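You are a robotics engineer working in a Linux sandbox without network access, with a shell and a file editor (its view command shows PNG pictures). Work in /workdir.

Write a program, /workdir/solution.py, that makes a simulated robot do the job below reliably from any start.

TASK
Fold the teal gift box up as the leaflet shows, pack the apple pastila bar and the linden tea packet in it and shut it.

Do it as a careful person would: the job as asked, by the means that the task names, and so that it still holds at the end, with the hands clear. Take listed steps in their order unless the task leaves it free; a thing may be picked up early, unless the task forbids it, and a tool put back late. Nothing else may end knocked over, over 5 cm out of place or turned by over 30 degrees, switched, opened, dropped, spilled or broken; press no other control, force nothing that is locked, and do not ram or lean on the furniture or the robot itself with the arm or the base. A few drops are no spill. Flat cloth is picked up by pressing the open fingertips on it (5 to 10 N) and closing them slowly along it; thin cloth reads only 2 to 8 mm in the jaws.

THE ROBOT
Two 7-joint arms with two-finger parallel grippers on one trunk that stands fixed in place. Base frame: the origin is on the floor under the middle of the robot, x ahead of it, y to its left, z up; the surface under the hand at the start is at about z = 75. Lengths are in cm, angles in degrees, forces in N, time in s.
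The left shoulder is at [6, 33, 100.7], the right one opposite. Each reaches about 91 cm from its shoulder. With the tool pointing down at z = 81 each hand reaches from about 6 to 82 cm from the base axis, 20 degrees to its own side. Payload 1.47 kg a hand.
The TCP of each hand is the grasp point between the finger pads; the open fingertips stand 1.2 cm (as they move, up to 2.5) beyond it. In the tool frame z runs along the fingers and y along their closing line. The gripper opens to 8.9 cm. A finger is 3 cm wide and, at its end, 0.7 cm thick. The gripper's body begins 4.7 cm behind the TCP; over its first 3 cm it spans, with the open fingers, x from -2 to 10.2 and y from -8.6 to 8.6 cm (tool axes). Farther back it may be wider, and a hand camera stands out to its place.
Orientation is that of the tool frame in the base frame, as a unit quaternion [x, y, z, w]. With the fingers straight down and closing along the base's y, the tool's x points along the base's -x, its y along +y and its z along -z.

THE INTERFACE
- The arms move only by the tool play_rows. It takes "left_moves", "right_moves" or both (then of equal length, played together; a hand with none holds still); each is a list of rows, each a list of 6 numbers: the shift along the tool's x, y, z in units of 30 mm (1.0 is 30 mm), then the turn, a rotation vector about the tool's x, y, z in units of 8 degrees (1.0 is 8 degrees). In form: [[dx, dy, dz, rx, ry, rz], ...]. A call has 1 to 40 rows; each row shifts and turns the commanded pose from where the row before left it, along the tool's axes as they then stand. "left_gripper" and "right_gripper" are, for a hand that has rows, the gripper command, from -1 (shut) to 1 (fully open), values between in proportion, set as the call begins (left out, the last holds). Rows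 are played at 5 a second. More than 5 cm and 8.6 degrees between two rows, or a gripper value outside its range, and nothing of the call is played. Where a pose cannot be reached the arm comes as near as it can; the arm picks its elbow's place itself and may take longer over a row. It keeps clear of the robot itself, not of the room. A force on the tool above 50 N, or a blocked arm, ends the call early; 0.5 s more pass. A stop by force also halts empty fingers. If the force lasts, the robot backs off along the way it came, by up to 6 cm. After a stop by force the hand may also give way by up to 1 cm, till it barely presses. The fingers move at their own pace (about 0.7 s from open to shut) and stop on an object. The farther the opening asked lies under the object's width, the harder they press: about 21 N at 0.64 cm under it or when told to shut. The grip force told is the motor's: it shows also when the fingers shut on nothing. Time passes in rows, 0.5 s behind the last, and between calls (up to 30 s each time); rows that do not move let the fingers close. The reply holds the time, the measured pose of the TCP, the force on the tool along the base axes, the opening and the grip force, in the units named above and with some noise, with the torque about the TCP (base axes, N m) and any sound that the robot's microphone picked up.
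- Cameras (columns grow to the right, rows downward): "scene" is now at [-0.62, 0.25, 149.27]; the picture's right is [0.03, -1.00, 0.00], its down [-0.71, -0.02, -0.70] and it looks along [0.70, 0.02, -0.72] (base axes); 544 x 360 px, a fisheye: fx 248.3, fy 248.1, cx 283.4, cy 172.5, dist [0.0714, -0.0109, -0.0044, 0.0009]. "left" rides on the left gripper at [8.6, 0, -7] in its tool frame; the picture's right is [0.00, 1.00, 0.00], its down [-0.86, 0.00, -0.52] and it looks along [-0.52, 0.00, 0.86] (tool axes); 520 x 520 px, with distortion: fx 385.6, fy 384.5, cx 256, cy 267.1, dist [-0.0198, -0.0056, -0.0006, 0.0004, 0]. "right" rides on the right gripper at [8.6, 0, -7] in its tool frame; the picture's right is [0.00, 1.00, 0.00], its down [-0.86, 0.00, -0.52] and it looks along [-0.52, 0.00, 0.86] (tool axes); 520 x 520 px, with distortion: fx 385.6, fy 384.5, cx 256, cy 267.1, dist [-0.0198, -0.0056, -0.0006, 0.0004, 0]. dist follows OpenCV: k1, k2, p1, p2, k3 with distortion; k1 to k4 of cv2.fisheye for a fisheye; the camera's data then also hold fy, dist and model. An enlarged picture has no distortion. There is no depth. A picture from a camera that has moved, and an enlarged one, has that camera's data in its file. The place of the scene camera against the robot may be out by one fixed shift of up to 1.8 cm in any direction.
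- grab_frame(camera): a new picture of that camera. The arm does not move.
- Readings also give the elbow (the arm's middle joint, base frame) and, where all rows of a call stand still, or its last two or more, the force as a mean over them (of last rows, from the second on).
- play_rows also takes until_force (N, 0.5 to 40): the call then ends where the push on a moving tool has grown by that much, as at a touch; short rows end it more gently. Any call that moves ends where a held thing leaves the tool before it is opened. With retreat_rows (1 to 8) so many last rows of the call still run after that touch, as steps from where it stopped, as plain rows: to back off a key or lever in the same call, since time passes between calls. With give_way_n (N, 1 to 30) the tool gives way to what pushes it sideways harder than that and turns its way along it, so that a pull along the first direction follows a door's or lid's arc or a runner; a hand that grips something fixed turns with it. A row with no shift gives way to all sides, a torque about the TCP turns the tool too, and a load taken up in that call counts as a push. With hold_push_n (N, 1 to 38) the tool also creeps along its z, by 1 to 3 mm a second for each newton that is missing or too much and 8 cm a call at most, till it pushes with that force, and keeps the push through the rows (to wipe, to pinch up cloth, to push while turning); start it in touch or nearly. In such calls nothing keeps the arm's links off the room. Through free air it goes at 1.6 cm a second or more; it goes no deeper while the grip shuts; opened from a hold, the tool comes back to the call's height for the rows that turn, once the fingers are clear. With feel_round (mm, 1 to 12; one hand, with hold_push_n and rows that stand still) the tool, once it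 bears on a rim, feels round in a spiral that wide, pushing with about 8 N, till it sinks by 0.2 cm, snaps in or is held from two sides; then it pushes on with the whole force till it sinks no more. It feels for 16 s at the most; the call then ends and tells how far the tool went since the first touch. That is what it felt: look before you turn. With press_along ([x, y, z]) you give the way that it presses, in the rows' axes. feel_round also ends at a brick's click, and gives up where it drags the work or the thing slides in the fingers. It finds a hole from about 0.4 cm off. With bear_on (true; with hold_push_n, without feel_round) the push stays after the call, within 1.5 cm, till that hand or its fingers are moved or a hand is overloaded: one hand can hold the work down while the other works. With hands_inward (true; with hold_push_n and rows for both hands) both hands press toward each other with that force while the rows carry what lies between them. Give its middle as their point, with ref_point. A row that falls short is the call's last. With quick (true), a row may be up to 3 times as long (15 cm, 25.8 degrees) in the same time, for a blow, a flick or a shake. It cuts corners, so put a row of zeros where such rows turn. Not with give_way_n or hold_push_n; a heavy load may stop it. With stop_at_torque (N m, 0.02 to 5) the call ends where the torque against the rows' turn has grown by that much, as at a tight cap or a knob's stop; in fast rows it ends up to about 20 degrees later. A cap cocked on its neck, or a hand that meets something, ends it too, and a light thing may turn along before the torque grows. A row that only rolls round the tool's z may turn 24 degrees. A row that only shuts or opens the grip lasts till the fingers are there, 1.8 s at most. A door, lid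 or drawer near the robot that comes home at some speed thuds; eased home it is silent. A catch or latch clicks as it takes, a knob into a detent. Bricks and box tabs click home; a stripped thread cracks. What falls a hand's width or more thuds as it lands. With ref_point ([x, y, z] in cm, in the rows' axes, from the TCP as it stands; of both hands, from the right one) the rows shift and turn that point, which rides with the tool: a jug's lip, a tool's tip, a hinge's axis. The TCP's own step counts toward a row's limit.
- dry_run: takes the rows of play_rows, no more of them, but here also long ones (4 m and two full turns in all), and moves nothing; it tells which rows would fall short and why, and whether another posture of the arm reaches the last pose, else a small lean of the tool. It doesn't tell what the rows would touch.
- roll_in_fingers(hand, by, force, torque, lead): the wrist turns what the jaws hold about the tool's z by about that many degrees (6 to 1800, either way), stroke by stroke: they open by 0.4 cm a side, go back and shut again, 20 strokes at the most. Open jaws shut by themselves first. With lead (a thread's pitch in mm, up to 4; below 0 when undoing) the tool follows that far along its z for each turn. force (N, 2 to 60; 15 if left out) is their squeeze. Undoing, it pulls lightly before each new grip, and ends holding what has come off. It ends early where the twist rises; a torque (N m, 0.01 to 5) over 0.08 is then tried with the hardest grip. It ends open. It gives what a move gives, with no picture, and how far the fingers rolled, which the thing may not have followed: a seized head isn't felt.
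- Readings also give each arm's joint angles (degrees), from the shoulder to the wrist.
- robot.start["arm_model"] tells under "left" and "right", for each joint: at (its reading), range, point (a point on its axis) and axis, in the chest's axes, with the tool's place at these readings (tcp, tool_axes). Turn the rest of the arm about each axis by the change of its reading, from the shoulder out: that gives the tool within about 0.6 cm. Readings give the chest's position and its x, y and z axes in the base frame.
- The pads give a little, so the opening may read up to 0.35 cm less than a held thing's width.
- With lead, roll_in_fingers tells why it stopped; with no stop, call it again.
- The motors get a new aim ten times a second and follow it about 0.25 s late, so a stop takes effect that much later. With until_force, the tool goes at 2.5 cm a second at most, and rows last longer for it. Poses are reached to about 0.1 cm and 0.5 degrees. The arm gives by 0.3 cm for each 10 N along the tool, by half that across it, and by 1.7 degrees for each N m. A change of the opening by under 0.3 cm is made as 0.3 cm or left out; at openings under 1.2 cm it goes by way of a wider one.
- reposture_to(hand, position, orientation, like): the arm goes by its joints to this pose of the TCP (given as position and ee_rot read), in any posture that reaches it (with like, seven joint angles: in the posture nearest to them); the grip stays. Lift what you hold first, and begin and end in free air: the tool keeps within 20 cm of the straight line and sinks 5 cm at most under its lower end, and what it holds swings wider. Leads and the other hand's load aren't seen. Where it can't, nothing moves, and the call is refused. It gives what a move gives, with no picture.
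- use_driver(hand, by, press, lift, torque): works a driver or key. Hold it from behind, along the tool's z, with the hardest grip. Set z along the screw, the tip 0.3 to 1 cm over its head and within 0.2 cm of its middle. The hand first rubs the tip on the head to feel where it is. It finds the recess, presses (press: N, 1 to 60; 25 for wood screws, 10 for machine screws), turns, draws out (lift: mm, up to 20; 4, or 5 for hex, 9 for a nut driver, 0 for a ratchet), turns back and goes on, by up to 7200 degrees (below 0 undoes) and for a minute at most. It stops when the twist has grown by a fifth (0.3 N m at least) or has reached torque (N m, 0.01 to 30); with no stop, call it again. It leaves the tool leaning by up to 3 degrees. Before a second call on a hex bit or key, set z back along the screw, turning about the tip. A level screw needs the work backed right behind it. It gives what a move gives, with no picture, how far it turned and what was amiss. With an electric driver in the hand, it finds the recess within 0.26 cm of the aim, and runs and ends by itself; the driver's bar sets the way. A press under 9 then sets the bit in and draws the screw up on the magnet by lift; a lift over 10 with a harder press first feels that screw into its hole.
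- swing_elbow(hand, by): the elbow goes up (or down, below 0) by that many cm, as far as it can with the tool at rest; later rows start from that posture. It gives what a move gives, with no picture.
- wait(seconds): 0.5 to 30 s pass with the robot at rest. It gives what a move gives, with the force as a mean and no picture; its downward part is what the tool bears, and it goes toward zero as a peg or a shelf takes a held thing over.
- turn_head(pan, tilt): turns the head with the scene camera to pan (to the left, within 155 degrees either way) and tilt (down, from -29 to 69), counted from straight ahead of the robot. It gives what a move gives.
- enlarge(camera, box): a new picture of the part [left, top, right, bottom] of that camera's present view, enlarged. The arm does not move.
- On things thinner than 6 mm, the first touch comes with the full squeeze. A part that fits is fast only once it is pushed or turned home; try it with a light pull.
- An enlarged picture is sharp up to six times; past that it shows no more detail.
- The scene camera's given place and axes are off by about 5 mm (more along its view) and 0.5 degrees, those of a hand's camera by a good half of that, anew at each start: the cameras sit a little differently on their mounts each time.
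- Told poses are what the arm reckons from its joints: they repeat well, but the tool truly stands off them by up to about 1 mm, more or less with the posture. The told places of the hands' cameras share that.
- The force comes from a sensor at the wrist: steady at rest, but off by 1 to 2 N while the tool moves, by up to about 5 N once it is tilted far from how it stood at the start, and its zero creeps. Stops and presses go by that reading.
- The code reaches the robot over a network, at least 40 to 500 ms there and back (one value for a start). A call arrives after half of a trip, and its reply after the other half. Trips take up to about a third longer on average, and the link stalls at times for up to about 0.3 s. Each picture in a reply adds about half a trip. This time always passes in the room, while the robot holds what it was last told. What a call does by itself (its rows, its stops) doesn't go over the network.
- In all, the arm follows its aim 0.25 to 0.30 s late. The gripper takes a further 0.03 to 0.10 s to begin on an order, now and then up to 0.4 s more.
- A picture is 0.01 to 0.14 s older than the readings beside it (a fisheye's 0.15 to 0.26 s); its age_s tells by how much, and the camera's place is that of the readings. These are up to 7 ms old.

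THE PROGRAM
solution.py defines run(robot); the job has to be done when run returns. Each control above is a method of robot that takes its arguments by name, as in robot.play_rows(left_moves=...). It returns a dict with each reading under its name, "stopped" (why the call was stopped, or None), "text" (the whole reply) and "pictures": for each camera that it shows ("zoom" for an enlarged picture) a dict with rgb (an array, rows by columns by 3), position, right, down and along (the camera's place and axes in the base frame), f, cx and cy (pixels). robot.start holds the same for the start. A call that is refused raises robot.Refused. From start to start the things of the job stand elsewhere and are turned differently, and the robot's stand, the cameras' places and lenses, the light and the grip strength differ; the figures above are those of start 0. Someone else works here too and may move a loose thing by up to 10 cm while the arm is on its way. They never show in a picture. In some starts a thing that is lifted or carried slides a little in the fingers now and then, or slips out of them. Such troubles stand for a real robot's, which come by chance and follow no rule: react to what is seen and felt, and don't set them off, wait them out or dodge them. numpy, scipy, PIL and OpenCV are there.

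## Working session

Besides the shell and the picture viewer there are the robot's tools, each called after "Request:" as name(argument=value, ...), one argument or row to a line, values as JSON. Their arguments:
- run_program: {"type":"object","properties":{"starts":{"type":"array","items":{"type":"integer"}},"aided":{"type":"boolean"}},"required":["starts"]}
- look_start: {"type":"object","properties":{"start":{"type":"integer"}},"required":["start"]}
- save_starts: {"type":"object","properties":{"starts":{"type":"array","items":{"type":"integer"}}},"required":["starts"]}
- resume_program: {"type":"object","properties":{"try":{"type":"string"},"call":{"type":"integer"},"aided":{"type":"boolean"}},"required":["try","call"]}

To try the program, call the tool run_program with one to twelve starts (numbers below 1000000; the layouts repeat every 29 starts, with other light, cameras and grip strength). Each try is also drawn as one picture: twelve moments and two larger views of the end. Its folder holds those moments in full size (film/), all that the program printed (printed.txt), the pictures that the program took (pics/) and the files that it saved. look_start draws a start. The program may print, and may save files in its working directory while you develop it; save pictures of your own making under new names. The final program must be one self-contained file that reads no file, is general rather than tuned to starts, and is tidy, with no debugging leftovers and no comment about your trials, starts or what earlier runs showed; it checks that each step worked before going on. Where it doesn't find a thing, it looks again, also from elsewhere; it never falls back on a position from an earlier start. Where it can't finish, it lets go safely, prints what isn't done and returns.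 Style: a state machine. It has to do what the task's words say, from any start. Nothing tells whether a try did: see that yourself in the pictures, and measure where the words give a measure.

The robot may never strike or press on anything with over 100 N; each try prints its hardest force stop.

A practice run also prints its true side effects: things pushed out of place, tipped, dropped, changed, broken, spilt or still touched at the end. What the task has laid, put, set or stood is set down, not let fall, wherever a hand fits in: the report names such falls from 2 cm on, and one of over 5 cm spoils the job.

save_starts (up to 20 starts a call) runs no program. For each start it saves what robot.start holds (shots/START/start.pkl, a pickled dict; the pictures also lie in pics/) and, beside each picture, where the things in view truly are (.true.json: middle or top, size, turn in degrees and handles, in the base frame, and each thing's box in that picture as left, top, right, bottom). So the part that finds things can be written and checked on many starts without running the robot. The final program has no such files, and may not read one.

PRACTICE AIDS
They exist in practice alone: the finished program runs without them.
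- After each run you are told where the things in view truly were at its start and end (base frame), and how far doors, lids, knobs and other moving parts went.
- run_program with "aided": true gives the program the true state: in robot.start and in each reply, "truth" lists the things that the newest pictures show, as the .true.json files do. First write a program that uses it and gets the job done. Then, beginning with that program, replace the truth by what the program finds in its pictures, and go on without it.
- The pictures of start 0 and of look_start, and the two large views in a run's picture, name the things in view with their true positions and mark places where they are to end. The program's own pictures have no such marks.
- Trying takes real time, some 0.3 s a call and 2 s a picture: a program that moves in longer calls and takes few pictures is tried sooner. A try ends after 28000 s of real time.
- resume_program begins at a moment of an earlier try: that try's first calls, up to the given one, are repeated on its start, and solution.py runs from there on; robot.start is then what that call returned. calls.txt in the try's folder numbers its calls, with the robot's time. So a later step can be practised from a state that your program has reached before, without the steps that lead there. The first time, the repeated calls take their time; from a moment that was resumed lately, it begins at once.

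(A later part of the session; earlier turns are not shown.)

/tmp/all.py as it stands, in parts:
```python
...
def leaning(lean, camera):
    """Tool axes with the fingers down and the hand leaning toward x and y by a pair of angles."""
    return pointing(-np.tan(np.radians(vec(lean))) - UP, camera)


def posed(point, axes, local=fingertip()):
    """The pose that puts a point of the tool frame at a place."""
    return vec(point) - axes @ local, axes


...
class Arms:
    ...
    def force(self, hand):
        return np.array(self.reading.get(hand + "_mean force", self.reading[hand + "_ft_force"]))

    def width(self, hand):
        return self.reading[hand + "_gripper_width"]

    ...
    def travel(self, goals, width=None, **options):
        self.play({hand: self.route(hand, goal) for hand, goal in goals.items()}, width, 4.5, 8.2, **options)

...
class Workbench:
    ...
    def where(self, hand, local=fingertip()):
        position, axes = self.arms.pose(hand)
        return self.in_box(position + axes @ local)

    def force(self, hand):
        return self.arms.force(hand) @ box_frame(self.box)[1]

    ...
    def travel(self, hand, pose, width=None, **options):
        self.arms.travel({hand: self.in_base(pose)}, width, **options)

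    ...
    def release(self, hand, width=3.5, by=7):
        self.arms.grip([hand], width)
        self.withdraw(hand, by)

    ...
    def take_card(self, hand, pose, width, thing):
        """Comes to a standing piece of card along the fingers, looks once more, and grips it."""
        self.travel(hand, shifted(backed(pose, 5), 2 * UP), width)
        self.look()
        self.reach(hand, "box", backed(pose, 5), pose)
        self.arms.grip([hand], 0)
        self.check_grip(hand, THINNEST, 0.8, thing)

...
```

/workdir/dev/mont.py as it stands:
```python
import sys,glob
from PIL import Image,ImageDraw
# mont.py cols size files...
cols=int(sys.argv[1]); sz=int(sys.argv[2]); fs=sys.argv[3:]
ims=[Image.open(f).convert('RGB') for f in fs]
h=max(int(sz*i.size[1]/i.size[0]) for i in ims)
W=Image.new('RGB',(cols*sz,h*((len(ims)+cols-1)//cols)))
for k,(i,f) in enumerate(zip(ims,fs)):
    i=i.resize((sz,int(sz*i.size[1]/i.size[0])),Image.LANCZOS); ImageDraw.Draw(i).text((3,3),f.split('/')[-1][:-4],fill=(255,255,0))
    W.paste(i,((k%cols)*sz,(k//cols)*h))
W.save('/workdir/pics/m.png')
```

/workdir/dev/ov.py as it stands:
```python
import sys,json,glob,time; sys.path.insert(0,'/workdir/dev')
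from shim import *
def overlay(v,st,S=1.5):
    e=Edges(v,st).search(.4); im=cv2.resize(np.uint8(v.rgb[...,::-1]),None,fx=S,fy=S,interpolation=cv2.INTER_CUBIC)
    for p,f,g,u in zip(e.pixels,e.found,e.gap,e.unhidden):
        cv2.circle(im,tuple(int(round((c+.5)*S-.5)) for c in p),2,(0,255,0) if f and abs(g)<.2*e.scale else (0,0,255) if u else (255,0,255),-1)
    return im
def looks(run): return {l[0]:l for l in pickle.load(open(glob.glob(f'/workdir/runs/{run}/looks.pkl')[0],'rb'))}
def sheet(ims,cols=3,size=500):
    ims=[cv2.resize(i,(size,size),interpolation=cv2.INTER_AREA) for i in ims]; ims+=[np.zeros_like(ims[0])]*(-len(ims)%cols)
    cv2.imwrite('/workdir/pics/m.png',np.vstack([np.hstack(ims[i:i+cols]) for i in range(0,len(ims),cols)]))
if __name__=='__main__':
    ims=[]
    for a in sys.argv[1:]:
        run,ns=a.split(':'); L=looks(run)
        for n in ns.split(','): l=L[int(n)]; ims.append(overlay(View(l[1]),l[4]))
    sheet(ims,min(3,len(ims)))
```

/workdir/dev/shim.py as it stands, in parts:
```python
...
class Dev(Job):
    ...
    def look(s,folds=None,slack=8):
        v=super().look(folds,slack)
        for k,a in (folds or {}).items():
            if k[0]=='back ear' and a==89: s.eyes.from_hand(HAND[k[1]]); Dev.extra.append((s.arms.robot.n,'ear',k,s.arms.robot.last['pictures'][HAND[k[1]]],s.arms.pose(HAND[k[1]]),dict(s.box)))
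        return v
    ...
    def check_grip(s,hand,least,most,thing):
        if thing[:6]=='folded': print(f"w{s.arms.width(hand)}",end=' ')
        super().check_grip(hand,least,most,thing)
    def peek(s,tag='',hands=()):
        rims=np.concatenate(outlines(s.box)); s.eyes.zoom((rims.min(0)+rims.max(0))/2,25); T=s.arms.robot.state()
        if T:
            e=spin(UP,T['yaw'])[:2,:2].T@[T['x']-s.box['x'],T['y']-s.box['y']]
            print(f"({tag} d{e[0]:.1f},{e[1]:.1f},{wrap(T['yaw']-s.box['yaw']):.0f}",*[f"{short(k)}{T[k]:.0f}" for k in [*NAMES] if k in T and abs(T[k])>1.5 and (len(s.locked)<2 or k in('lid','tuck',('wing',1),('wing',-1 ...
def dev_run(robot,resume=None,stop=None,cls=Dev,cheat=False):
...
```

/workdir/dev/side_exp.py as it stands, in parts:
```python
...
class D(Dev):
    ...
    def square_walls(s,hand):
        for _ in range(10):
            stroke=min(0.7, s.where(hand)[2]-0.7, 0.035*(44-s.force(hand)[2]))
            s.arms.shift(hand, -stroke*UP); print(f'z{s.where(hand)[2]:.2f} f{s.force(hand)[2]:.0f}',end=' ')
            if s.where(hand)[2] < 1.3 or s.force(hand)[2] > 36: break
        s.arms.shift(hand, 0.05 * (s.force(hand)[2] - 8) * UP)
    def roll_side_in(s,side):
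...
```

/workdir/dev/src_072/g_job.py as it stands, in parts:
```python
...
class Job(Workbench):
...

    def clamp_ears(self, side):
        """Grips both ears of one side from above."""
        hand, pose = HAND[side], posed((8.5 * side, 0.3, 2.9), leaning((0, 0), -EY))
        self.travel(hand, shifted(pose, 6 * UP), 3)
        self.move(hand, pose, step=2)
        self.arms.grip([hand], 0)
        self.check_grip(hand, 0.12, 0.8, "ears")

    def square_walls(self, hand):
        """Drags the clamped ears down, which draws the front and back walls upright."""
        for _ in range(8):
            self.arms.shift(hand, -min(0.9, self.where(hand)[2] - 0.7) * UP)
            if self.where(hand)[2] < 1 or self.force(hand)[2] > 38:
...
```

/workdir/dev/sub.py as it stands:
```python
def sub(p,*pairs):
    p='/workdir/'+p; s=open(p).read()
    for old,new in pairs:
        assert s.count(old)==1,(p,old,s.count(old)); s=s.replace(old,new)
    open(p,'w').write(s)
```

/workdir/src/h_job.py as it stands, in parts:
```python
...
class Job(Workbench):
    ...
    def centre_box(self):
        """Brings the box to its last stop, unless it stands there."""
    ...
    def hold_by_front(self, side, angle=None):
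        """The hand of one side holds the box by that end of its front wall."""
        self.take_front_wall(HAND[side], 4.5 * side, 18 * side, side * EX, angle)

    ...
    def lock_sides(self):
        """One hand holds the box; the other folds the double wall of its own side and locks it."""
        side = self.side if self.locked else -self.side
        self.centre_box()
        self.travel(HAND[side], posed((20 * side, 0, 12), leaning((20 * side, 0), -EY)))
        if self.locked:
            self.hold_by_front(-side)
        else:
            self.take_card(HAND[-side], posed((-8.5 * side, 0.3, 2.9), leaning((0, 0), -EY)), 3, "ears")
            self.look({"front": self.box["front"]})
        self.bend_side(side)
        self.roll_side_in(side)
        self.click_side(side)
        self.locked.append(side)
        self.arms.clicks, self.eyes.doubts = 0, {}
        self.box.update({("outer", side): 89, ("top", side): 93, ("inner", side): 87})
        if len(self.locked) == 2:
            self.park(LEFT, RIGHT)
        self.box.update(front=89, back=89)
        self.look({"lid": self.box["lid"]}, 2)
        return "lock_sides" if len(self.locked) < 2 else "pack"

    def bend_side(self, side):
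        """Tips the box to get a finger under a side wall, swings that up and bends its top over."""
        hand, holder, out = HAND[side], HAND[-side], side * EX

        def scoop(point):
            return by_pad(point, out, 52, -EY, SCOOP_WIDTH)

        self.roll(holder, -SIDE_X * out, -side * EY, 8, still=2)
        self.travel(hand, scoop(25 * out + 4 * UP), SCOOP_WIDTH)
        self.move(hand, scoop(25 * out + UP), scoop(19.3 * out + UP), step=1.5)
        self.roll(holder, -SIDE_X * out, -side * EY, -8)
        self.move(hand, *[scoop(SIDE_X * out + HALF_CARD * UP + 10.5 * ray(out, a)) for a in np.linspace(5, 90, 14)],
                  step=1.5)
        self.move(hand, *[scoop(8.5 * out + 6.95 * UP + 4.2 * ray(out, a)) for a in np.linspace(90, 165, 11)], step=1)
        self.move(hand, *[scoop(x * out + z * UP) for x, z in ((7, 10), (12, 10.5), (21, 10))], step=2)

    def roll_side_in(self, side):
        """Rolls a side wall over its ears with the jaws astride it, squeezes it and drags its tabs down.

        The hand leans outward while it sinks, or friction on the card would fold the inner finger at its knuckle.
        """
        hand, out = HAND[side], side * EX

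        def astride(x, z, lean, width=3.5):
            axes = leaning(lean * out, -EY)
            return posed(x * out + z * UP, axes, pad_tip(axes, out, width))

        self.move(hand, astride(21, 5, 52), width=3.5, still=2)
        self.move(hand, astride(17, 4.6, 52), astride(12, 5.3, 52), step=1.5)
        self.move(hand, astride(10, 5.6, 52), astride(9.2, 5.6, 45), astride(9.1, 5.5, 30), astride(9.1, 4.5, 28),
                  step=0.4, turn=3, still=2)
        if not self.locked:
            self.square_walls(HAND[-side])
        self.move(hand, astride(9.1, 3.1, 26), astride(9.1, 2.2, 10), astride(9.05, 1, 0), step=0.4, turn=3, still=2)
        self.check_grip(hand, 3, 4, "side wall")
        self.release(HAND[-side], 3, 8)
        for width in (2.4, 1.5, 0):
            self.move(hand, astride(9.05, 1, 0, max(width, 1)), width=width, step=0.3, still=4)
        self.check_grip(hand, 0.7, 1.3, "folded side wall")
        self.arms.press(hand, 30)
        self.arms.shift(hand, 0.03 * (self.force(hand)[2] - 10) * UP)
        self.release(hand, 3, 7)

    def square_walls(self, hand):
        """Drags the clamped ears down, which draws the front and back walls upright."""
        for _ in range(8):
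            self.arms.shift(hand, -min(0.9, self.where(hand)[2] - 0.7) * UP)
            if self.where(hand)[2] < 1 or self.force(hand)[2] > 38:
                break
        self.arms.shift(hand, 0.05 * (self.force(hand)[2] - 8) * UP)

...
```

Request:
resume_program(
  try="runs/111_start34",
  call=196,
  aided=true,
)

```text
start 34: the program ran to its end; ended at 1043 s after 354 calls; force stops 0; side effects: none; picture: runs/114_start34/film.png
truly, at the start (base frame, cm): teal gift box middle [49.0, -1.4, 75.1], turned -69.0 degrees; apple pastila bar middle [53.2, 32.0, 75.9], turned -88.0 degrees; teal gift box inside top [49.4, -1.3, 75.3], turned -69.0 degrees; linden tea packet middle [51.8, -35.9, 75.9], turned 99.0 degrees; teal gift box left wall top middle [43.3, 13.0, 75.1], turned to 0.0 degrees (shut 90.0, open 0.0); teal gift box left outer wall middle [44.6, 9.8, 75.1], turned to -0.0 degrees (shut 90.0, open 0.0); teal gift box left inner wall middle [42.1, 16.2, 75.1], turned to 0.0 degrees (shut 90.0, open 0.0); teal gift box left back ear middle [52.9, 11.8, 75.1], turned to 0.0 degrees (shut 90.0, open 0.0); teal gift box left front ear middle [37.2, 5.7, 75.1], turned to -0.0 degrees (shut 90.0, open 0.0); teal gift box left lid wing middle [61.1, 14.1, 75.1], turned to 0.0 degrees (shut 90.0, open 0.0); teal gift box back wall middle [57.0, 1.7, 75.1], turned to -0.0 degrees (shut 90.0, open 0.0); teal gift box front wall middle [41.1, -4.5, 75.1], turned to 0.0 degrees (shut 90.0, open 0.0); teal gift box lid middle [64.8, 4.8, 75.1], turned to -0.0 degrees (shut 90.0, open 0.0); teal gift box right front ear middle [45.1, -14.6, 75.1], turned to -0.0 degrees (shut 90.0, open 0.0); teal gift box right wall top middle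 [54.7, -15.8, 75.1], turned to 0.0 degrees (shut 90.0, open 0.0); teal gift box right inner wall middle [55.9, -19.0, 75.1], turned to 0.0 degrees (shut 90.0, open 0.0)
truly, at the end (base frame, cm): teal gift box middle [49.4, 4.1, 75.1], turned 91.0 degrees; apple pastila bar middle [63.0, 31.9, 75.9], turned -88.0 degrees; teal gift box inside top [49.0, 4.1, 75.3], turned 91.0 degrees; linden tea packet middle [61.0, -39.0, 75.9], turned 99.0 degrees; scrap tray middle [48.5, 64.5, 76.4], turned -90.0 degrees; teal gift box right lid wing middle [38.9, 14.0, 85.2], turned to 0.2 degrees (shut 90.0, open 0.0); teal gift box right inner wall middle [49.1, 23.1, 75.3], turned to 0.7 degrees (shut 90.0, open 0.0); teal gift box right wall top middle [49.1, 19.6, 75.2], turned to 0.6 degrees (shut 90.0, open 0.0); teal gift box right back ear middle [45.5, 12.7, 78.6], turned to 86.2 degrees (shut 90.0, open 0.0); teal gift box right outer wall middle [49.2, 16.1, 75.2], turned to 0.4 degrees (shut 90.0, open 0.0)
truly, parts that move: teal gift box left wall top turns from 90 (shut) to 0 (open) degrees: 0 at the start, 0 to 72.6 on the way, 41.4 at the end; teal gift box left outer wall turns from 90 (shut) to 0 (open) degrees: -0 at the start, -0 to 90.4 on the way, 51.9 at the end; teal gift box left inner wall turns from 90 (shut) to 0 (open) degrees: 0 at the start, 0 to 117.8 on the way, 70.7 at the end; teal gift box left back ear turns from 90 (shut) to 0 (open) degrees: 0 at the start, 0 to 96.2 on the way, 87 at the end; teal gift box left front ear turns from 90 (shut) to 0 (open) degrees: -0 at the start, -0 to 90.2 on the way, 87.3 at the end; teal gift box left lid wing turns from 90 (shut) to 0 (open) degrees: 0 at the start, 0 to 0.1 on the way, 0.1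 at the end; teal gift box back wall turns from 90 (shut) to 0 (open) degrees: -0 at the start, -0 to 91.7 on the way, 77.7 at the end; teal gift box front wall turns from 90 (shut) to 0 (open) degrees: 0 at the start, 0 to 91.8 on the way, 88.8 at the end
83  r[-0.  1.  4.] l[ 1.  1. -1.]) w 3.24 
(V d-0.2,0.2,-1 F92 B92 Rfe90 Rbe90 Lfe89 Lbe89 Lo84 Lt36 Li96  r[-1.  7. 23.] l[-0.  0. -1.]) w 3.19 
(2.6 d-0.1,0.2,-1 F91 B91 Rfe91 Rbe91 Lfe90 Lbe90 Lo90 Lt49 Li94  r[-4.  0.  6.] l[ 3.  1. -0.]) w 4.15 
(1 d1.2,0.1,-1 F91 B91 Rfe99 Rbe99 Lfe90 Lbe90 Lo90 Lt65 Li115  r[-13.   1.   4.] l[12. -0.  2.]) w 4.44 Trouble in rolling the side walls over into their slots: the right hand, 4.4 cm open, does not hold the side wall.
[443 right hand out on: row 1] 
#443 recover F90 B71 L-28: <444 a0.93 moved1.7> 
#448 lock_sides F91 B77 L-28: 
(3.4 d-0.0,0.2,-0 F88 B79 Rfe91 Rbe91 Lfe89 Lbe90 Lo84 Lt44 Li77  r[-2.  2.  9.] l[ 2. -0. -1.]) w 3.84 z2.89 f11 z2.78 f21 z2.26 f23 z1.78 f26 z1.68 f36 
(sq d-0.1,0.1,-0 F92 B92 Rfe91 Rbe91 Lfe89 Lbe89 Lo84 Lt45 Li79  r[-2.  1.  7.] l[ 2. -4. 10.]) w 3.84 
(V0 d-0.1,0.2,-1 F92 B92 Rfe91 Rbe91 Lfe89 Lbe89 Lo84 Lt46 Li86  r[-1.  2.  5.] l[ 2. -3.  9.]) w 2.83 
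(V d-0.1,0.2,-1 F92 B92 Rfe91 Rbe91 Lfe89 Lbe89 Lo85 Lt41 Li95  r[-1.  4. 19.] l[ 2. -3.  8.]) w 3.0 
(2.6 d-0.1,0.2,-0 F92 B92 Rfe91 Rbe91 Lfe89 Lbe89 Lo87 Lt39 Li107  r[-9.  3.  8.] l[ 3. -2.  9.]) w 4.13 
(1 d0.8,0.2,-1 F91 B91 Rfe96 Rbe96 Lfe90 Lbe90 Lo90 Lt63 Li117  r[-15.   2.   3.] l[11. -0. 12.]) w 4.39 Trouble in rolling the side walls over into their slots: the right hand, 4.4 cm open, does not hold the side wall.
[495 right hand out on: row 1] 
#495 recover F90 B77 L-28: 
#500 lock_sides F90 B74 L-28: <506 a0.56> 
(3.4 d-0.1,0.2,-0 F88 B79 Rfe90 Rbe90 Lfe89 Lbe90 Lo85 Lt46 Li76  r[-2.  2.  8.] l[ 1. -0.  2.]) w 3.84 z2.90 f14 z2.49 f20 z2.15 f26 z1.80 f30 z1.65 f36 z1.39 f36 z1.14 f37 
(sq d-0.1,0.2,-0 F92 B92 Rfe90 Rbe90 Lfe89 Lbe89 Lo84 Lt46 Li78  r[-3.  2.  7.] l[ 2. -4. 10.]) w 3.84 [529 stop: left tool] 
(V0 d-0.1,0.3,0 F92 B92 Rfe90 Rbe90 Lfe89 Lbe89 Lo85 Lt53 Li80  r[-2.  3.  8.] l[ 1. -1. -1.]) w 2.81 
(V d-0.2,0.2,0 F91 B91 Rfe90 Rbe90 Lfe89 Lbe89 Lo86 Lt65 Li73  r[-1.  5. 18.] l[ 1. -1. -0.]) w 3.0 
(2.6 d-0.1,0.3,0 F91 B91 Rfe90 Rbe90 Lfe90 Lbe90 Lo90 Lt59 Li85  r[-6.  3.  8.] l[ 3. -0. -0.]) w 4.2 
(1 d1.3,0.1,-0 F91 B91 Rfe100 Rbe99 Lfe90 Lbe90 Lo90 Lt65 Li115  r[-13.   3.   4.] l[11. -2.  1.]) w 4.39 Trouble in rolling the side walls over into their slots: the right hand, 4.4 cm open, does not hold the side wall.
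[550 right hand out on: row 1] Not done: rolling the side walls over into their slots, packing the tea and the bar, creasing the lid's wings, shutting the lid, pressing the lid home.
real 1974s
```

```bash
cd /workdir; head -40 runs/114_start34/printed.txt | cut -c1-260; python3 dev/mont.py 4 340 $(ls runs/114_start34/pics/*_right.png | sed -n '2,13p')
```

```text
#196 lock_sides F89 B72 L-28: 
(3.4 d-0.1,0.1,0 F88 B70 Rfe90 Rbe90 Lfe89 Lbe95 Lo88 Lt67 Li31  r[-1.  1.  8.] l[ 1. -0. -1.]) w 3.6 z2.95 f13 z2.91 f24 [217 stop: left tool] z2.08 f-1 z1.87 f5 z1.85 f19 z1.58 f25 z1.03 f26 
(sq d-0.4,0.0,0 F92 B92 Rfe92 Rbe92 Lfe90 Lbe90 Lo90 Lt71 Li26  r[-4.  2.  4.] l[ 4. -4.  8.]) w 3.6 
(V0 d-0.4,0.0,0 F91 B91 Rfe92 Rbe92 Lfe90 Lbe90 Lo90 Lt69 Li27 t1 r[-4.  2.  2.] l[ 5. -3.  8.]) w 2.71 
(V d-0.4,0.0,0 F91 B91 Rfe91 Rbe91 Lfe90 Lbe90 Lo90 Lt69 Li42  r[-9.  7. 20.] l[ 4. -3.  7.]) w 2.95 
(2.6 d-0.4,0.0,0 F91 B91 Rfe91 Rbe91 Lfe90 Lbe90 Lo90 Lt71 Li46  r[-4.  2.  7.] l[ 4. -3.  8.]) w 3.6 
(1 d-0.5,0.1,0 F91 B91 Rfe91 Rbe91 Lfe90 Lbe90 Lo89 Lt72 Li80  r[1. 0. 1.] l[ 4. -2.  9.]) w 3.53 
(shut d-0.4,0.1,0 F89 B81 Rfe91 Rbe86 Lfe90 Lbe90 Lo90 Lt68 Li112  r[-0. -0. -0.] l[ 1. -0. -0.]) w 0.91 w0.91 
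(drag d-0.2,-0.2,0 F89 B82 Rfe91 Rbe86 Lfe90 Lbe90 Lo90 Lt69 Li111  r[-4.  6. 24.] l[ 1. -0. -0.]) w 0.91 Trouble in rolling the side walls over into their slots: the side wall's tabs did not click in.
[267 left hand out of: row 1] 
#271 recover F89 B69 L-29: <272 a0.81 moved2.7> 
#276 lock_sides F84 B87 L-29: 
(3.4 d-0.0,0.3,0 F81 B79 Rfe91 Rbe91 Lfe88 Lbe90 Lo84 Lt44 Li78  r[-2.  2.  9.] l[ 2. -0. -1.]) w 3.77 z2.90 f11 z2.81 f22 z1.98 f16 z1.64 f23 z1.62 f36 z1.34 f36 z1.11 f36 
(sq d-0.0,0.1,-1 F92 B92 Rfe91 Rbe92 Lfe89 Lbe89 Lo83 Lt46 Li79  r[-2.  1.  7.] l[ 4. -4.  9.]) w 3.79 
(V0 d-0.1,0.2,-1 F92 B92 Rfe91 Rbe91 Lfe89 Lbe89 Lo83 Lt45 Li84  r[-2.  2.  5.] l[ 3. -2.  9.]) w 2.88 
(V d-0.1,0.2,-1 F92 B92 Rfe91 Rbe91 Lfe89 Lbe89 Lo83 Lt41 Li90  r[-1.  8. 24.] l[ 3. -3.  8.]) w 3.12 
(2.6 d-0.1,0.2,-1 F92 B92 Rfe91 Rbe91 Lfe89 Lbe89 Lo88 Lt35 Li111  r[-7.  2.  6.] l[ 4. -2.  9.]) w 4.08 
(1 d0.7,0.1,-1 F91 B91 Rfe95 Rbe96 Lfe90 Lbe90 Lo90 Lt63 Li116 t1 r[-16.   1.   3.] l[11. -0. 12.]) w 4.37 Trouble in rolling the side walls over into their slots: the right hand, 4.4 cm open, does not hold the side wall.
[325 right hand out on: row 1] 
#325 recover F83 B87 L-29: <326 a0.87 moved1.6> 
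#330 lock_sides F91 B84 L-29: 
(3.4 d-0.1,0.3,0 F88 B79 Rfe90 Rbe90 Lfe89 Lbe90 Lo84 Lt46 Li77  r[-2.  2.  9.] l[ 1. -0. -1.]) w 3.79 z2.92 f11 z2.81 f21 z2.27 f22 z1.81 f26 z1.66 f35 z1.35 f34 z1.12 f35 
(sq d-0.1,0.2,-0 F92 B92 Rfe91 Rbe91 Lfe89 Lbe89 Lo84 Lt46 Li78  r[-2.  2.  7.] l[ 2. -6.  9.]) w 3.79 
(V0 d-0.1,0.3,-0 F92 B92 Rfe90 Rbe91 Lfe89 Lbe89 Lo85 Lt46 Li84  r[-2.  2.  5.] l[ 2. -4. 10.]) w 2.81 
(V d-0.1,0.3,-0 F92 B92 Rfe90 Rbe90 Lfe89 Lbe89 Lo85 Lt47 Li90  r[-1.  4. 18.] l[ 2. -4.  9.]) w 3.05 
(2.6 d-0.1,0.2,-0 F92 B92 Rfe91 Rbe91 Lfe90 Lbe90 Lo90 Lt44 Li103  r[-8.  2.  7.] l[ 3. -3. 10.]) w 4.15 
(1 d0.8,0.3,-1 F91 B91 Rfe95 Rbe96 Lfe90 Lbe90 Lo90 Lt64 Li116 t1 r[-16.   3.   2.] l[11. -1. 13.]) w 4.37 Trouble in rolling the side walls over into their slots: the right hand, 4.4 cm open, does not hold the side wall.
[379 right hand out on: row 1] 
#379 recover F91 B84 L-29: <380 a0.76 moved1.1> 
#384 lock_sides F91 B78 L-29: <386 a0.74 e0.19,-0.28,-0.2> <389 a0.74 e0.20,-0.30,-0.3> 
(3.4 d-0.0,0.3,-1 F88 B73 Rfe90 Rbe90 Lfe89 Lbe94 Lo82 Lt36 Li76  r[-1.  4. 17.] l[ 1. -1.  1.]) w 3.89 z2.95 f15 z2.78 f25 z2.43 f26 z1.88 f26 z1.34 f25 z1.14 f34 
(sq d-0.2,0.2,-1 F92 B92 Rfe91 Rbe91 Lfe89 Lbe89 Lo82 Lt41 Li83  r[-3.  1.  7.] l[ 2. -4. 11.]) w 3.89 [422 stop: left tool] 
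(V0 d-0.2,0.2,-1 F92 B92 Rfe90 Rbe90 Lfe89 Lbe89 Lo82 Lt44 Li83  r[-0.  1.  4.] l[ 1.  1. -1.]) w 3.24 
(V d-0.2,0.2,-1 F92 B92 Rfe90 Rbe90 Lfe89 Lbe89 Lo84 Lt36 Li96  r[-1.  7. 23.] l[-0.  0. -1.]) w 3.19 
(2.6 d-0.1,0.2,-1 F91 B91 Rfe91 Rbe91 Lfe90 Lbe90 Lo90 Lt49 Li94  r[-4.  0.  6.] l[ 3.  1. -0.]) w 4.15 
(1 d1.2,0.1,-1 F91 B91 Rfe99 Rbe99 Lfe90 Lbe90 Lo90 Lt65 Li115  r[-13.   1.   4.] l[12. -0.  2.]) w 4.44 Trouble in rolling the side walls over into their slots: the right hand, 4.4 cm open, does not hold the side wall.
[443 right hand out on: row 1] 
#443 recover F90 B71 L-28: <444 a0.93 moved1.7> 
#448 lock_sides F91 B77 L-28: 
```

View /workdir/pics/m.png

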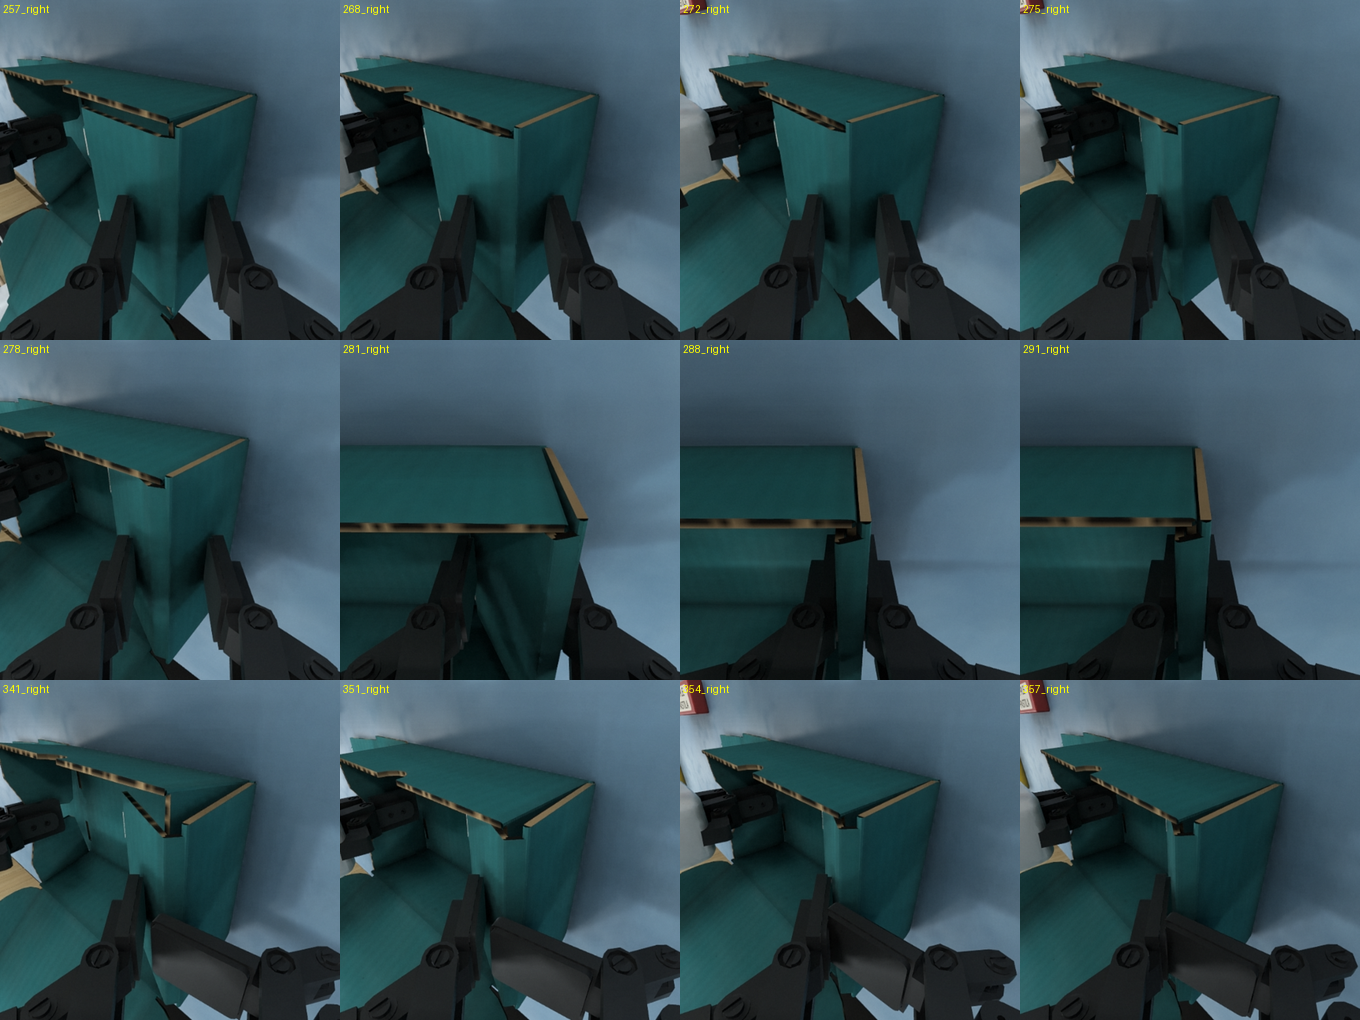

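```bash
cd /workdir
python3 - <<'EOF'
import sys,glob; sys.path.insert(0,'dev')
from ov import *
for d in sorted(glob.glob('runs/111_start*'))[:8]+sorted(glob.glob('runs/100_start*'))[:6]:
    L=looks(d[5:]); out=[]; last=None
    for n,l in L.items():
        T=l[5]
        if not T or 'front' not in T or 'back' not in T or T['front']<50: continue
        if max(T.get(('top',1),0),T.get(('top',-1),0))>20: break
        e=sum(T.get((w,s),0)>60 for w in('back ear',) for s in (1,-1))
        k=(round(T['front']),round(T['back']),e)
        if k!=last and T['back']>50: out.append(f"{n}:F{k[0]}B{k[1]}e{e}")
        last=k
    print(d[5:],*out)
EOF
```

```text
111_start29 101:F86B78e0 120:F87B73e0 123:F86B73e0 130:F86B72e0 134:F88B71e0 163:F88B73e1 182:F88B72e1 204:F88B72e2 208:F88B72e1
111_start30 138:F86B79e0 143:F86B78e0 150:F86B73e0 154:F88B73e0 172:F88B73e1 195:F88B74e1 198:F88B73e1
111_start31 138:F75B77e0 143:F76B77e0 151:F76B74e0 155:F88B73e0 173:F88B72e1
111_start33 158:F84B79e0 170:F84B74e0 174:F88B74e0 192:F88B72e1 215:F88B74e1
111_start34 142:F87B78e0 147:F87B77e0 154:F87B73e0 158:F88B73e0 176:F88B74e1 199:F88B73e1
111_start36 155:F87B79e0 160:F88B78e0 168:F88B74e0 224:F88B73e1 247:F88B72e1
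111_start44 136:F86B79e0 141:F87B78e0 154:F86B74e0 165:F86B72e0 169:F88B72e0 184:F88B73e1 191:F87B73e1 210:F88B74e1
111_start46 135:F75B79e0 140:F75B78e0 147:F75B72e0 151:F88B72e0 169:F87B74e1 173:F88B74e1 192:F88B73e1 195:F87B73e1
100_start32 119:F86B66e0 123:F90B65e0 132:F86B64e0 142:F86B79e0 147:F86B78e0 155:F86B73e0 159:F88B73e0 177:F88B72e1 200:F88B74e1
100_start35 101:F86B80e0 106:F86B79e0 114:F86B74e0 118:F88B74e0 136:F89B74e1 140:F88B74e1
100_start37 102:F86B78e0 107:F87B77e0 115:F87B74e0 119:F88B74e0 137:F88B73e1
100_start38 101:F86B78e0 106:F86B77e0 115:F86B73e0 119:F88B72e0 134:F88B70e1 160:F88B73e1 163:F88B72e1
100_start39 113:F86B80e0 127:F86B76e0 131:F88B76e0 149:F88B75e1 172:F88B76e1
100_start40 112:F86B78e0 117:F86B77e0 126:F86B74e0 130:F88B74e0 148:F88B73e1 171:F88B72e1
```

```bash
cd /workdir; python3 - <<'EOF'
import sys; sys.path.insert(0,'dev')
from sub import sub
sub('src/h_job.py',
('''        side = self.side if self.locked else -self.side
        self.centre_box()
        self.travel(HAND[side], posed((20 * side, 0, 12), leaning((20 * side, 0), -EY)))
        if self.locked:
            self.hold_by_front(-side)
        else:
            self.take_card(HAND[-side], posed((-8.5 * side, 0.3, 2.9), leaning((0, 0), -EY)), 3, "ears")
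            self.look({"front": self.box["front"]})
''','''        side = self.side if self.locked else -self.side
        self.centre_box()
        self.travel(HAND[side], posed((20 * side, 0, 12), leaning((20 * side, 0), -EY)))
        if self.locked:
            self.hold_by_front(-side)
        else:
            self.clamp_ears(-side)
'''),
('''    def bend_side(self, side):
''','''    def clamp_ears(self, side):
        """The hand of one side holds the box by both ears of that side.

        The front wall is first leant out like the back wall, so that both will come upright together.
        """
        self.hold_by_front(side, 76)
        self.release(HAND[side], 3, 8)
        self.take_card(HAND[side], posed((8.5 * side, 0.1, 3.1), leaning((0, 0), -EY)), 3, "ears")
        self.look({"front": self.box["front"]})

    def bend_side(self, side):
'''),
('''astride(9.1, 5.5, 30), astride(9.1, 4.5, 28),''','''astride(9, 5.5, 32), astride(9, 4.2, 32),'''),
('''astride(9.1, 3.1, 26), astride(9.1, 2.2, 10)''','''astride(9, 2.9, 30), astride(9.1, 2.2, 12)'''),
('''self.check_grip(hand, 3, 4, "side wall")''','''self.check_grip(hand, 3, 3.75, "side wall")'''),
('''        for _ in range(8):
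            self.arms.shift(hand, -min(0.9, self.where(hand)[2] - 0.7) * UP)
            if self.where(hand)[2] < 1 or self.force(hand)[2] > 38:
                break
''','''        for _ in range(10):
            self.arms.shift(hand, -min(0.7, 0.03 * (45 - self.force(hand)[2])) * UP)
            if self.where(hand)[2] < 1.3 or self.force(hand)[2] > 36:
                break
'''))
EOF
cat > solution.py <<'EOF'
import sys; sys.path.insert(0,'/workdir/dev')
from shim import *
class D(Dev):
    def break_off(s,state,t): print(t); raise Stop
    def move(s,hand,*way,**o):
        r=super().move(hand,*way,**o)
        if o.get('turn')==3: print(); s.peek('',[RIGHT,LEFT]); print('w',s.arms.width(hand),end=' ')
        return r
    def square_walls(s,hand):
        sh=s.arms.shift
        def shift(h,by): sh(h,by); print(); s.peek(f'z{s.where(hand)[2]:.2f}',[RIGHT,LEFT])
        s.arms.shift=shift; super().square_walls(hand); del s.arms.shift
    def click_side(s,side): print(); s.peek('before click'); super().click_side(side); s.peek('after')
def run(robot): dev_run(robot,resume='111_start34/job_196*',cls=D,stop='pack')
EOF
```

```text
(no output)
```

Request:
resume_program(
  try="runs/111_start34",
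  call=196,
  aided=true,
)

```text
start 34: the program ran to its end; ended at 524 s after 43 calls; force stops 0; side effects: gift right front ear is still touched; gift right back ear is still touched; gift left side is still touched; gift left inner is still touched; picture: runs/115_start34/film.png
truly, at the start (base frame, cm): teal gift box middle [49.0, -1.4, 75.1], turned -69.0 degrees; apple pastila bar middle [53.2, 32.0, 75.9], turned -88.0 degrees; teal gift box inside top [49.4, -1.3, 75.3], turned -69.0 degrees; linden tea packet middle [51.8, -35.9, 75.9], turned 99.0 degrees; teal gift box left wall top middle [43.3, 13.0, 75.1], turned to 0.0 degrees (shut 90.0, open 0.0); teal gift box left outer wall middle [44.6, 9.8, 75.1], turned to -0.0 degrees (shut 90.0, open 0.0); teal gift box left inner wall middle [42.1, 16.2, 75.1], turned to 0.0 degrees (shut 90.0, open 0.0); teal gift box left back ear middle [52.9, 11.8, 75.1], turned to 0.0 degrees (shut 90.0, open 0.0); teal gift box left front ear middle [37.2, 5.7, 75.1], turned to -0.0 degrees (shut 90.0, open 0.0); teal gift box left lid wing middle [61.1, 14.1, 75.1], turned to 0.0 degrees (shut 90.0, open 0.0); teal gift box back wall middle [57.0, 1.7, 75.1], turned to -0.0 degrees (shut 90.0, open 0.0); teal gift box front wall middle [41.1, -4.5, 75.1], turned to 0.0 degrees (shut 90.0, open 0.0); teal gift box lid middle [64.8, 4.8, 75.1], turned to -0.0 degrees (shut 90.0, open 0.0); teal gift box right front ear middle [45.1, -14.6, 75.1], turned to -0.0 degrees (shut 90.0, open 0.0); teal gift box right wall top middle [54.7, -15.8, 75.1], turned to 0.0 degrees (shut 90.0, open 0.0); teal gift box right inner wall middle [55.9, -19.0, 75.1], turned to 0.0 degrees (shut 90.0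, open 0.0)
truly, at the end (base frame, cm): teal gift box middle [51.5, 2.0, 75.1], turned 88.0 degrees; apple pastila bar middle [63.0, 31.9, 75.9], turned -88.0 degrees; teal gift box inside top [51.1, 2.0, 75.3], turned 88.0 degrees; linden tea packet middle [61.0, -39.0, 75.9], turned 99.0 degrees; teal gift box left wall top middle [51.1, -8.4, 81.5], turned to 61.0 degrees (shut 90.0, open 0.0); teal gift box left outer wall middle [51.1, -7.7, 78.2], turned to 73.7 degrees (shut 90.0, open 0.0); teal gift box left inner wall middle [51.2, -5.0, 81.6], turned to 47.6 degrees (shut 90.0, open 0.0); teal gift box right front ear middle [54.9, 9.3, 78.1], turned to 117.0 degrees (shut 90.0, open 0.0); teal gift box right back ear middle [48.4, 9.5, 78.2], turned to 117.7 degrees (shut 90.0, open 0.0); teal gift box left front ear middle [54.0, -6.7, 78.1], turned to 89.2 degrees (shut 90.0, open 0.0); teal gift box left back ear middle [48.1, -6.4, 78.2], turned to 90.5 degrees (shut 90.0, open 0.0); teal gift box right outer wall middle [51.9, 14.0, 75.2], turned to 0.4 degrees (shut 90.0, open 0.0); teal gift box front wall middle [56.7, 1.8, 78.3], turned to 92.6 degrees (shut 90.0, open 0.0); teal gift box back wall middle [46.1, 2.2, 78.3], turned to 89.9 degrees (shut 90.0, open 0.0); teal gift box right wall top middle [52.0, 17.4, 75.2], turned to 0.2 degrees (shut 90.0, open 0.0); teal gift box left lid wing middle [43.0, -7.8, 86.0], turned to 0.1 degrees (shut 90.0, open 0.0)
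truly, parts that move: teal gift box left wall top turns from 90 (shut) to 0 (open) degrees: 0 at the start, 0 to 82.6 on the way, 61 at the end; teal gift box left outer wall turns from 90 (shut) to 0 (open) degrees: -0 at the start, -0 to 94.1 on the way, 73.7 at the end; teal gift box left inner wall turns from 90 (shut) to 0 (open) degrees: 0 at the start, 0 to 47.6 on the way, 47.6 at the end; teal gift box left back ear turns from 90 (shut) to 0 (open) degrees: 0 at the start, 0 to 104.4 on the way, 90.5 at the end; teal gift box left front ear turns from 90 (shut) to 0 (open) degrees: -0 at the start, -0 to 107.4 on the way, 89.2 at the end; teal gift box left lid wing turns from 90 (shut) to 0 (open) degrees: 0 at the start, 0 to 0.1 on the way, 0.1 at the end; teal gift box back wall turns from 90 (shut) to 0 (open) degrees: -0 at the start, -0 to 90.1 on the way, 89.9 at the end; teal gift box front wall turns from 90 (shut) to 0 (open) degrees: 0 at the start, 0 to 92.7 on the way, 92.6 at the end

#196 lock_sides F89 B72 L-28: 
( d0.2,0.1,-0 F76 B70 Rfe92 Rbe92 Lfe101 Lbe104 Lo92 Lt66 Li22  r[-1.  2.  7.] l[ 2. -0. -1.]) w 3.55 
(z3.02 d0.2,0.1,-0 F76 B70 Rfe94 Rbe94 Lfe100 Lbe104 Lo91 Lt68 Li21  r[-1.  1.  5.] l[ 3.  3. 11.]) 
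(z2.93 d0.2,0.1,-0 F77 B71 Rfe98 Rbe98 Lfe100 Lbe104 Lo91 Lt68 Li20  r[-1.  0.  5.] l[ 0.  8. 21.]) 
(z2.24 d1.0,-0.2,-2 F85 B78 Rfe109 Rbe110 Lfe88 Lbe91 Lo84 Lt78 Li18  r[-1.  0.  4.] l[-3. -1. 18.]) 
(z1.72 d1.0,-0.1,-2 F92 B84 Rfe116 Rbe117 Lfe89 Lbe90 Lo83 Lt80 Li18  r[-1.  1.  4.] l[-7. -1. 18.]) 
(z1.65 d1.0,-0.1,-2 F93 B85 Rfe116 Rbe117 Lfe89 Lbe90 Lo83 Lt80 Li17  r[-1.  1.  4.] l[-5.  6. 31.]) 
(z1.49 d1.1,-0.1,-2 F93 B88 Rfe117 Rbe118 Lfe89 Lbe90 Lo83 Lt80 Li17  r[-1.  1.  4.] l[-5.  7. 35.]) 
(z1.28 d1.1,-0.1,-2 F93 B90 Rfe117 Rbe118 Lfe89 Lbe90 Lo83 Lt80 Li17  r[-1.  1.  4.] l[-5.  6. 36.]) 
(z1.25 d1.5,0.1,-2 F93 B90 Rfe117 Rbe118 Lfe89 Lbe90 Lo79 Lt83 Li16  r[-1.  2.  4.] l[-4. -2. 12.]) 
( d1.9,-0.1,-2 F93 B90 Rfe117 Rbe118 Lfe89 Lbe90 Lo74 Lt61 Li48  r[-13.  10.  32.] l[ 1. -3. 12.]) w 3.84 the right hand, 3.8 cm open, does not hold the side wall
real 229s
```

```bash
cd /workdir; python3 - <<'EOF'
import sys; sys.path.insert(0,'dev')
from sub import sub
sub('src/h_job.py',
('''        The front wall is first leant out like the back wall, so that both will come upright together.
        """
        self.hold_by_front(side, 76)
        self.release(HAND[side], 3, 8)
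        self.take_card(HAND[side], posed((8.5 * side, 0.1, 3.1), leaning((0, 0), -EY)), 3, "ears")
        self.look({"front": self.box["front"]})
''','''        It first draws the back wall up once, which then sags less and lets the side wall's top pass its ear.
        """
        hand, pose = HAND[side], posed((8.5 * side, 0.3, 2.9), leaning((0, 0), -EY))
        self.take_card(hand, pose, 3, "ears")
        self.square_walls(hand)
        self.release(hand, 3, 8)
        self.box.update(front=88, back=79)
        self.take_card(hand, pose, 3, "ears")
        self.look({"front": 88, "back": 79}, 4)
'''),
('''astride(9, 5.5, 32), astride(9, 4.2, 32),''','''astride(9.1, 5.5, 30), astride(9.1, 4.2, 30),'''),
('''astride(9, 2.9, 30), astride(9.1, 2.2, 12)''','''astride(9.1, 2.9, 28), astride(9.1, 2.2, 12)'''))
EOF
```

```text
(no output)
```

Request:
resume_program(
  try="runs/111_start34",
  call=196,
  aided=true,
)

```text
start 34: the program ran to its end; ended at 632 s after 104 calls; force stops 0; side effects: none; picture: runs/116_start34/film.png
truly, at the start (base frame, cm): teal gift box middle [49.0, -1.4, 75.1], turned -69.0 degrees; apple pastila bar middle [53.2, 32.0, 75.9], turned -88.0 degrees; teal gift box inside top [49.4, -1.3, 75.3], turned -69.0 degrees; linden tea packet middle [51.8, -35.9, 75.9], turned 99.0 degrees; teal gift box left wall top middle [43.3, 13.0, 75.1], turned to 0.0 degrees (shut 90.0, open 0.0); teal gift box left outer wall middle [44.6, 9.8, 75.1], turned to -0.0 degrees (shut 90.0, open 0.0); teal gift box left inner wall middle [42.1, 16.2, 75.1], turned to 0.0 degrees (shut 90.0, open 0.0); teal gift box left back ear middle [52.9, 11.8, 75.1], turned to 0.0 degrees (shut 90.0, open 0.0); teal gift box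 left front ear middle [37.2, 5.7, 75.1], turned to -0.0 degrees (shut 90.0, open 0.0); teal gift box left lid wing middle [61.1, 14.1, 75.1], turned to 0.0 degrees (shut 90.0, open 0.0); teal gift box back wall middle [57.0, 1.7, 75.1], turned to -0.0 degrees (shut 90.0, open 0.0); teal gift box front wall middle [41.1, -4.5, 75.1], turned to 0.0 degrees (shut 90.0, open 0.0); teal gift box lid middle [64.8, 4.8, 75.1], turned to -0.0 degrees (shut 90.0, open 0.0); teal gift box right front ear middle [45.1, -14.6, 75.1], turned to -0.0 degrees (shut 90.0, open 0.0); teal gift box right wall top middle [54.7, -15.8, 75.1], turned to 0.0 degrees (shut 90.0, open 0.0); teal gift box right inner wall middle [55.9, -19.0, 75.1], turned to 0.0 degrees (shut 90.0, open 0.0)
truly, at the end (base frame, cm): teal gift box middle [51.6, 0.0, 75.1], turned 90.0 degrees; apple pastila bar middle [63.0, 31.9, 75.9], turned -88.0 degrees; teal gift box inside top [51.2, 0.0, 75.3], turned 90.0 degrees; linden tea packet middle [61.0, -39.0, 75.9], turned 99.0 degrees; scrap tray middle [48.5, 64.5, 76.4], turned -90.0 degrees; teal gift box left lid wing middle [43.4, -10.0, 86.0], turned to 0.1 degrees (shut 90.0, open 0.0); teal gift box right lid wing middle [43.5, 10.0, 86.0], turned to 0.3 degrees (shut 90.0, open 0.0)
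truly, parts that move: teal gift box left wall top turns from 90 (shut) to 0 (open) degrees: 0 at the start, 0 to 98.2 on the way, 89.8 at the end; teal gift box left outer wall turns from 90 (shut) to 0 (open) degrees: -0 at the start, -0 to 90.5 on the way, 89.6 at the end; teal gift box left inner wall turns from 90 (shut) to 0 (open) degrees: 0 at the start, 0 to 109.8 on the way, 89.5 at the end; teal gift box left back ear turns from 90 (shut) to 0 (open) degrees: 0 at the start, 0 to 93.6 on the way, 89.5 at the end; teal gift box left front ear turns from 90 (shut) to 0 (open) degrees: -0 at the start, -0 to 90.2 on the way, 89.5 at the end; teal gift box left lid wing turns from 90 (shut) to 0 (open) degrees: 0 at the start, 0 to 0.1 on the way, 0.1 at the end; teal gift box back wall turns from 90 (shut) to 0 (open) degrees: -0 at the start, -0 to 92.6 on the way, 88.7 at the end; teal gift box front wall turns from 90 (shut) to 0 (open) degrees: 0 at the start, 0 to 92.6 on the way, 89.3 at the end

#196 lock_sides F89 B72 L-28: 
(z2.93 d-0.1,0.0,0 F88 B70 lid-30 Rfe91 Rbe91  r[-0.  1.  1.] l[ 3.  5. 13.]) 
(z2.62 d-0.1,0.0,-0 F90 B73 lid-30 Rfe91 Rbe91  r[-1.  1.  1.] l[ 2.  6. 19.]) 
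(z2.19 d-0.2,-0.1,0 F93 B79 lid-30 Rfe90 Rbe90  r[-1.  0.  1.] l[ 3.  6. 22.]) 
(z1.77 d-0.2,-0.1,0 F93 B84 lid-30 Rfe90 Rbe90  r[-1.  0.  1.] l[ 4.  5. 26.]) 
(z1.31 d-0.2,-0.1,0 F93 B90 lid-30 Rfe90 Rbe90  r[-1.  1.  1.] l[ 5.  3. 27.]) 
(z0.98 d-0.2,-0.1,0 F93 B93 lid-30 Rfe90 Rbe90  r[-1.  1.  1.] l[ 4.  2. 30.]) 
(z0.94 d-0.1,0.1,0 F93 B92 lid-30 Rfe90 Rbe90  r[-1.  1.  1.] l[ 1. -3. 10.]) 
( d-0.1,0.2,0 F88 B79 Rfe90 Rbe90 Lfe90 Lbe93 Lo90 Lt69 Li23  r[-1.  1.  5.] l[ 1. -1. -1.]) w 3.55 
(z2.85 d-0.1,0.1,-0 F89 B79 Rfe91 Rbe91 Lfe89 Lbe94 Lo89 Lt71 Li22  r[-1. -0.  4.] l[ 3.  5. 12.]) 
(z2.68 d-0.2,0.0,-1 F90 B81 Rfe92 Rbe92 Lfe89 Lbe92 Lo89 Lt75 Li20  r[-1. -1.  4.] l[ 3.  3. 19.]) 
(z2.21 d-0.2,0.0,-1 F91 B86 Rfe91 Rbe92 Lfe90 Lbe90 Lo89 Lt76 Li19  r[-1.  0.  4.] l[ 3.  3. 24.]) 
(z1.79 d-0.2,0.0,-1 F91 B91 Rfe91 Rbe92 Lfe90 Lbe90 Lo89 Lt76 Li18  r[-1.  1.  4.] l[ 3.  1. 25.]) 
(z1.72 d-0.2,0.0,-1 F91 B91 Rfe92 Rbe92 Lfe90 Lbe90 Lo89 Lt76 Li18  r[-0. -0.  3.] l[ 5.  6. 37.]) 
(z1.72 d-0.2,0.1,-0 F91 B91 Rfe90 Rbe90 Lfe90 Lbe90 Lo89 Lt76 Li19  r[-1.  1.  4.] l[ 1. -2. 10.]) 
( d-0.2,0.1,-0 F91 B91 Rfe90 Rbe90 Lfe90 Lbe90 Lo90 Lt98 Li55  r[1. 0. 1.] l[ 1. -2. 10.]) w 3.53 w0.91 
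(before click d-0.3,0.0,0 F91 B83 Rfe90 Rbe86 Lfe90 Lbe90 Lo90 Lt80 Li100 ) [260 heard click, click] (after d-0.4,-0.1,-0 B88 lid-30 Rfe90 Rbe86 Lfe90 Lbe90 Lo90 Lt90 Li90 ) 
#263 lock_sides F89 B89 L-29: <269 a0.93 e0.14,-0.39,-0.1> 
( d-0.2,0.3,0 F89 Rfe90 Rbe90 Ro90 Rt92 Ri8 Lfe90 Lbe90 Lo90 Lt90 Li90  r[-3.  0.  0.] l[ 2. -1.  2.]) w 3.53 
( d-0.1,0.2,-0 F89 B88 Rfe90 Rbe90 Ro90 Rt99 Ri57 Lfe90 Lbe90 Lo90 Lt90 Li90  r[0. 0. 0.] l[-0.  0.  0.]) w 3.53 w0.91 
(before click d0.1,0.0,-0 F89 B88 Rfe90 Rbe90 Ro90 Rt78 Ri101 Lfe90 Lo90 Lt90 Li90 ) [295 heard click, click] (after d0.0,-0.0,0 F89 lid-30 Rfe90 Rbe90 Ro90 Rt93 Ri86 Lfe90 Lo90 Lt90 Li90 ) [299 left hand out of: row 1] 
#300 pack F89 B89 L-29: real 623s
```

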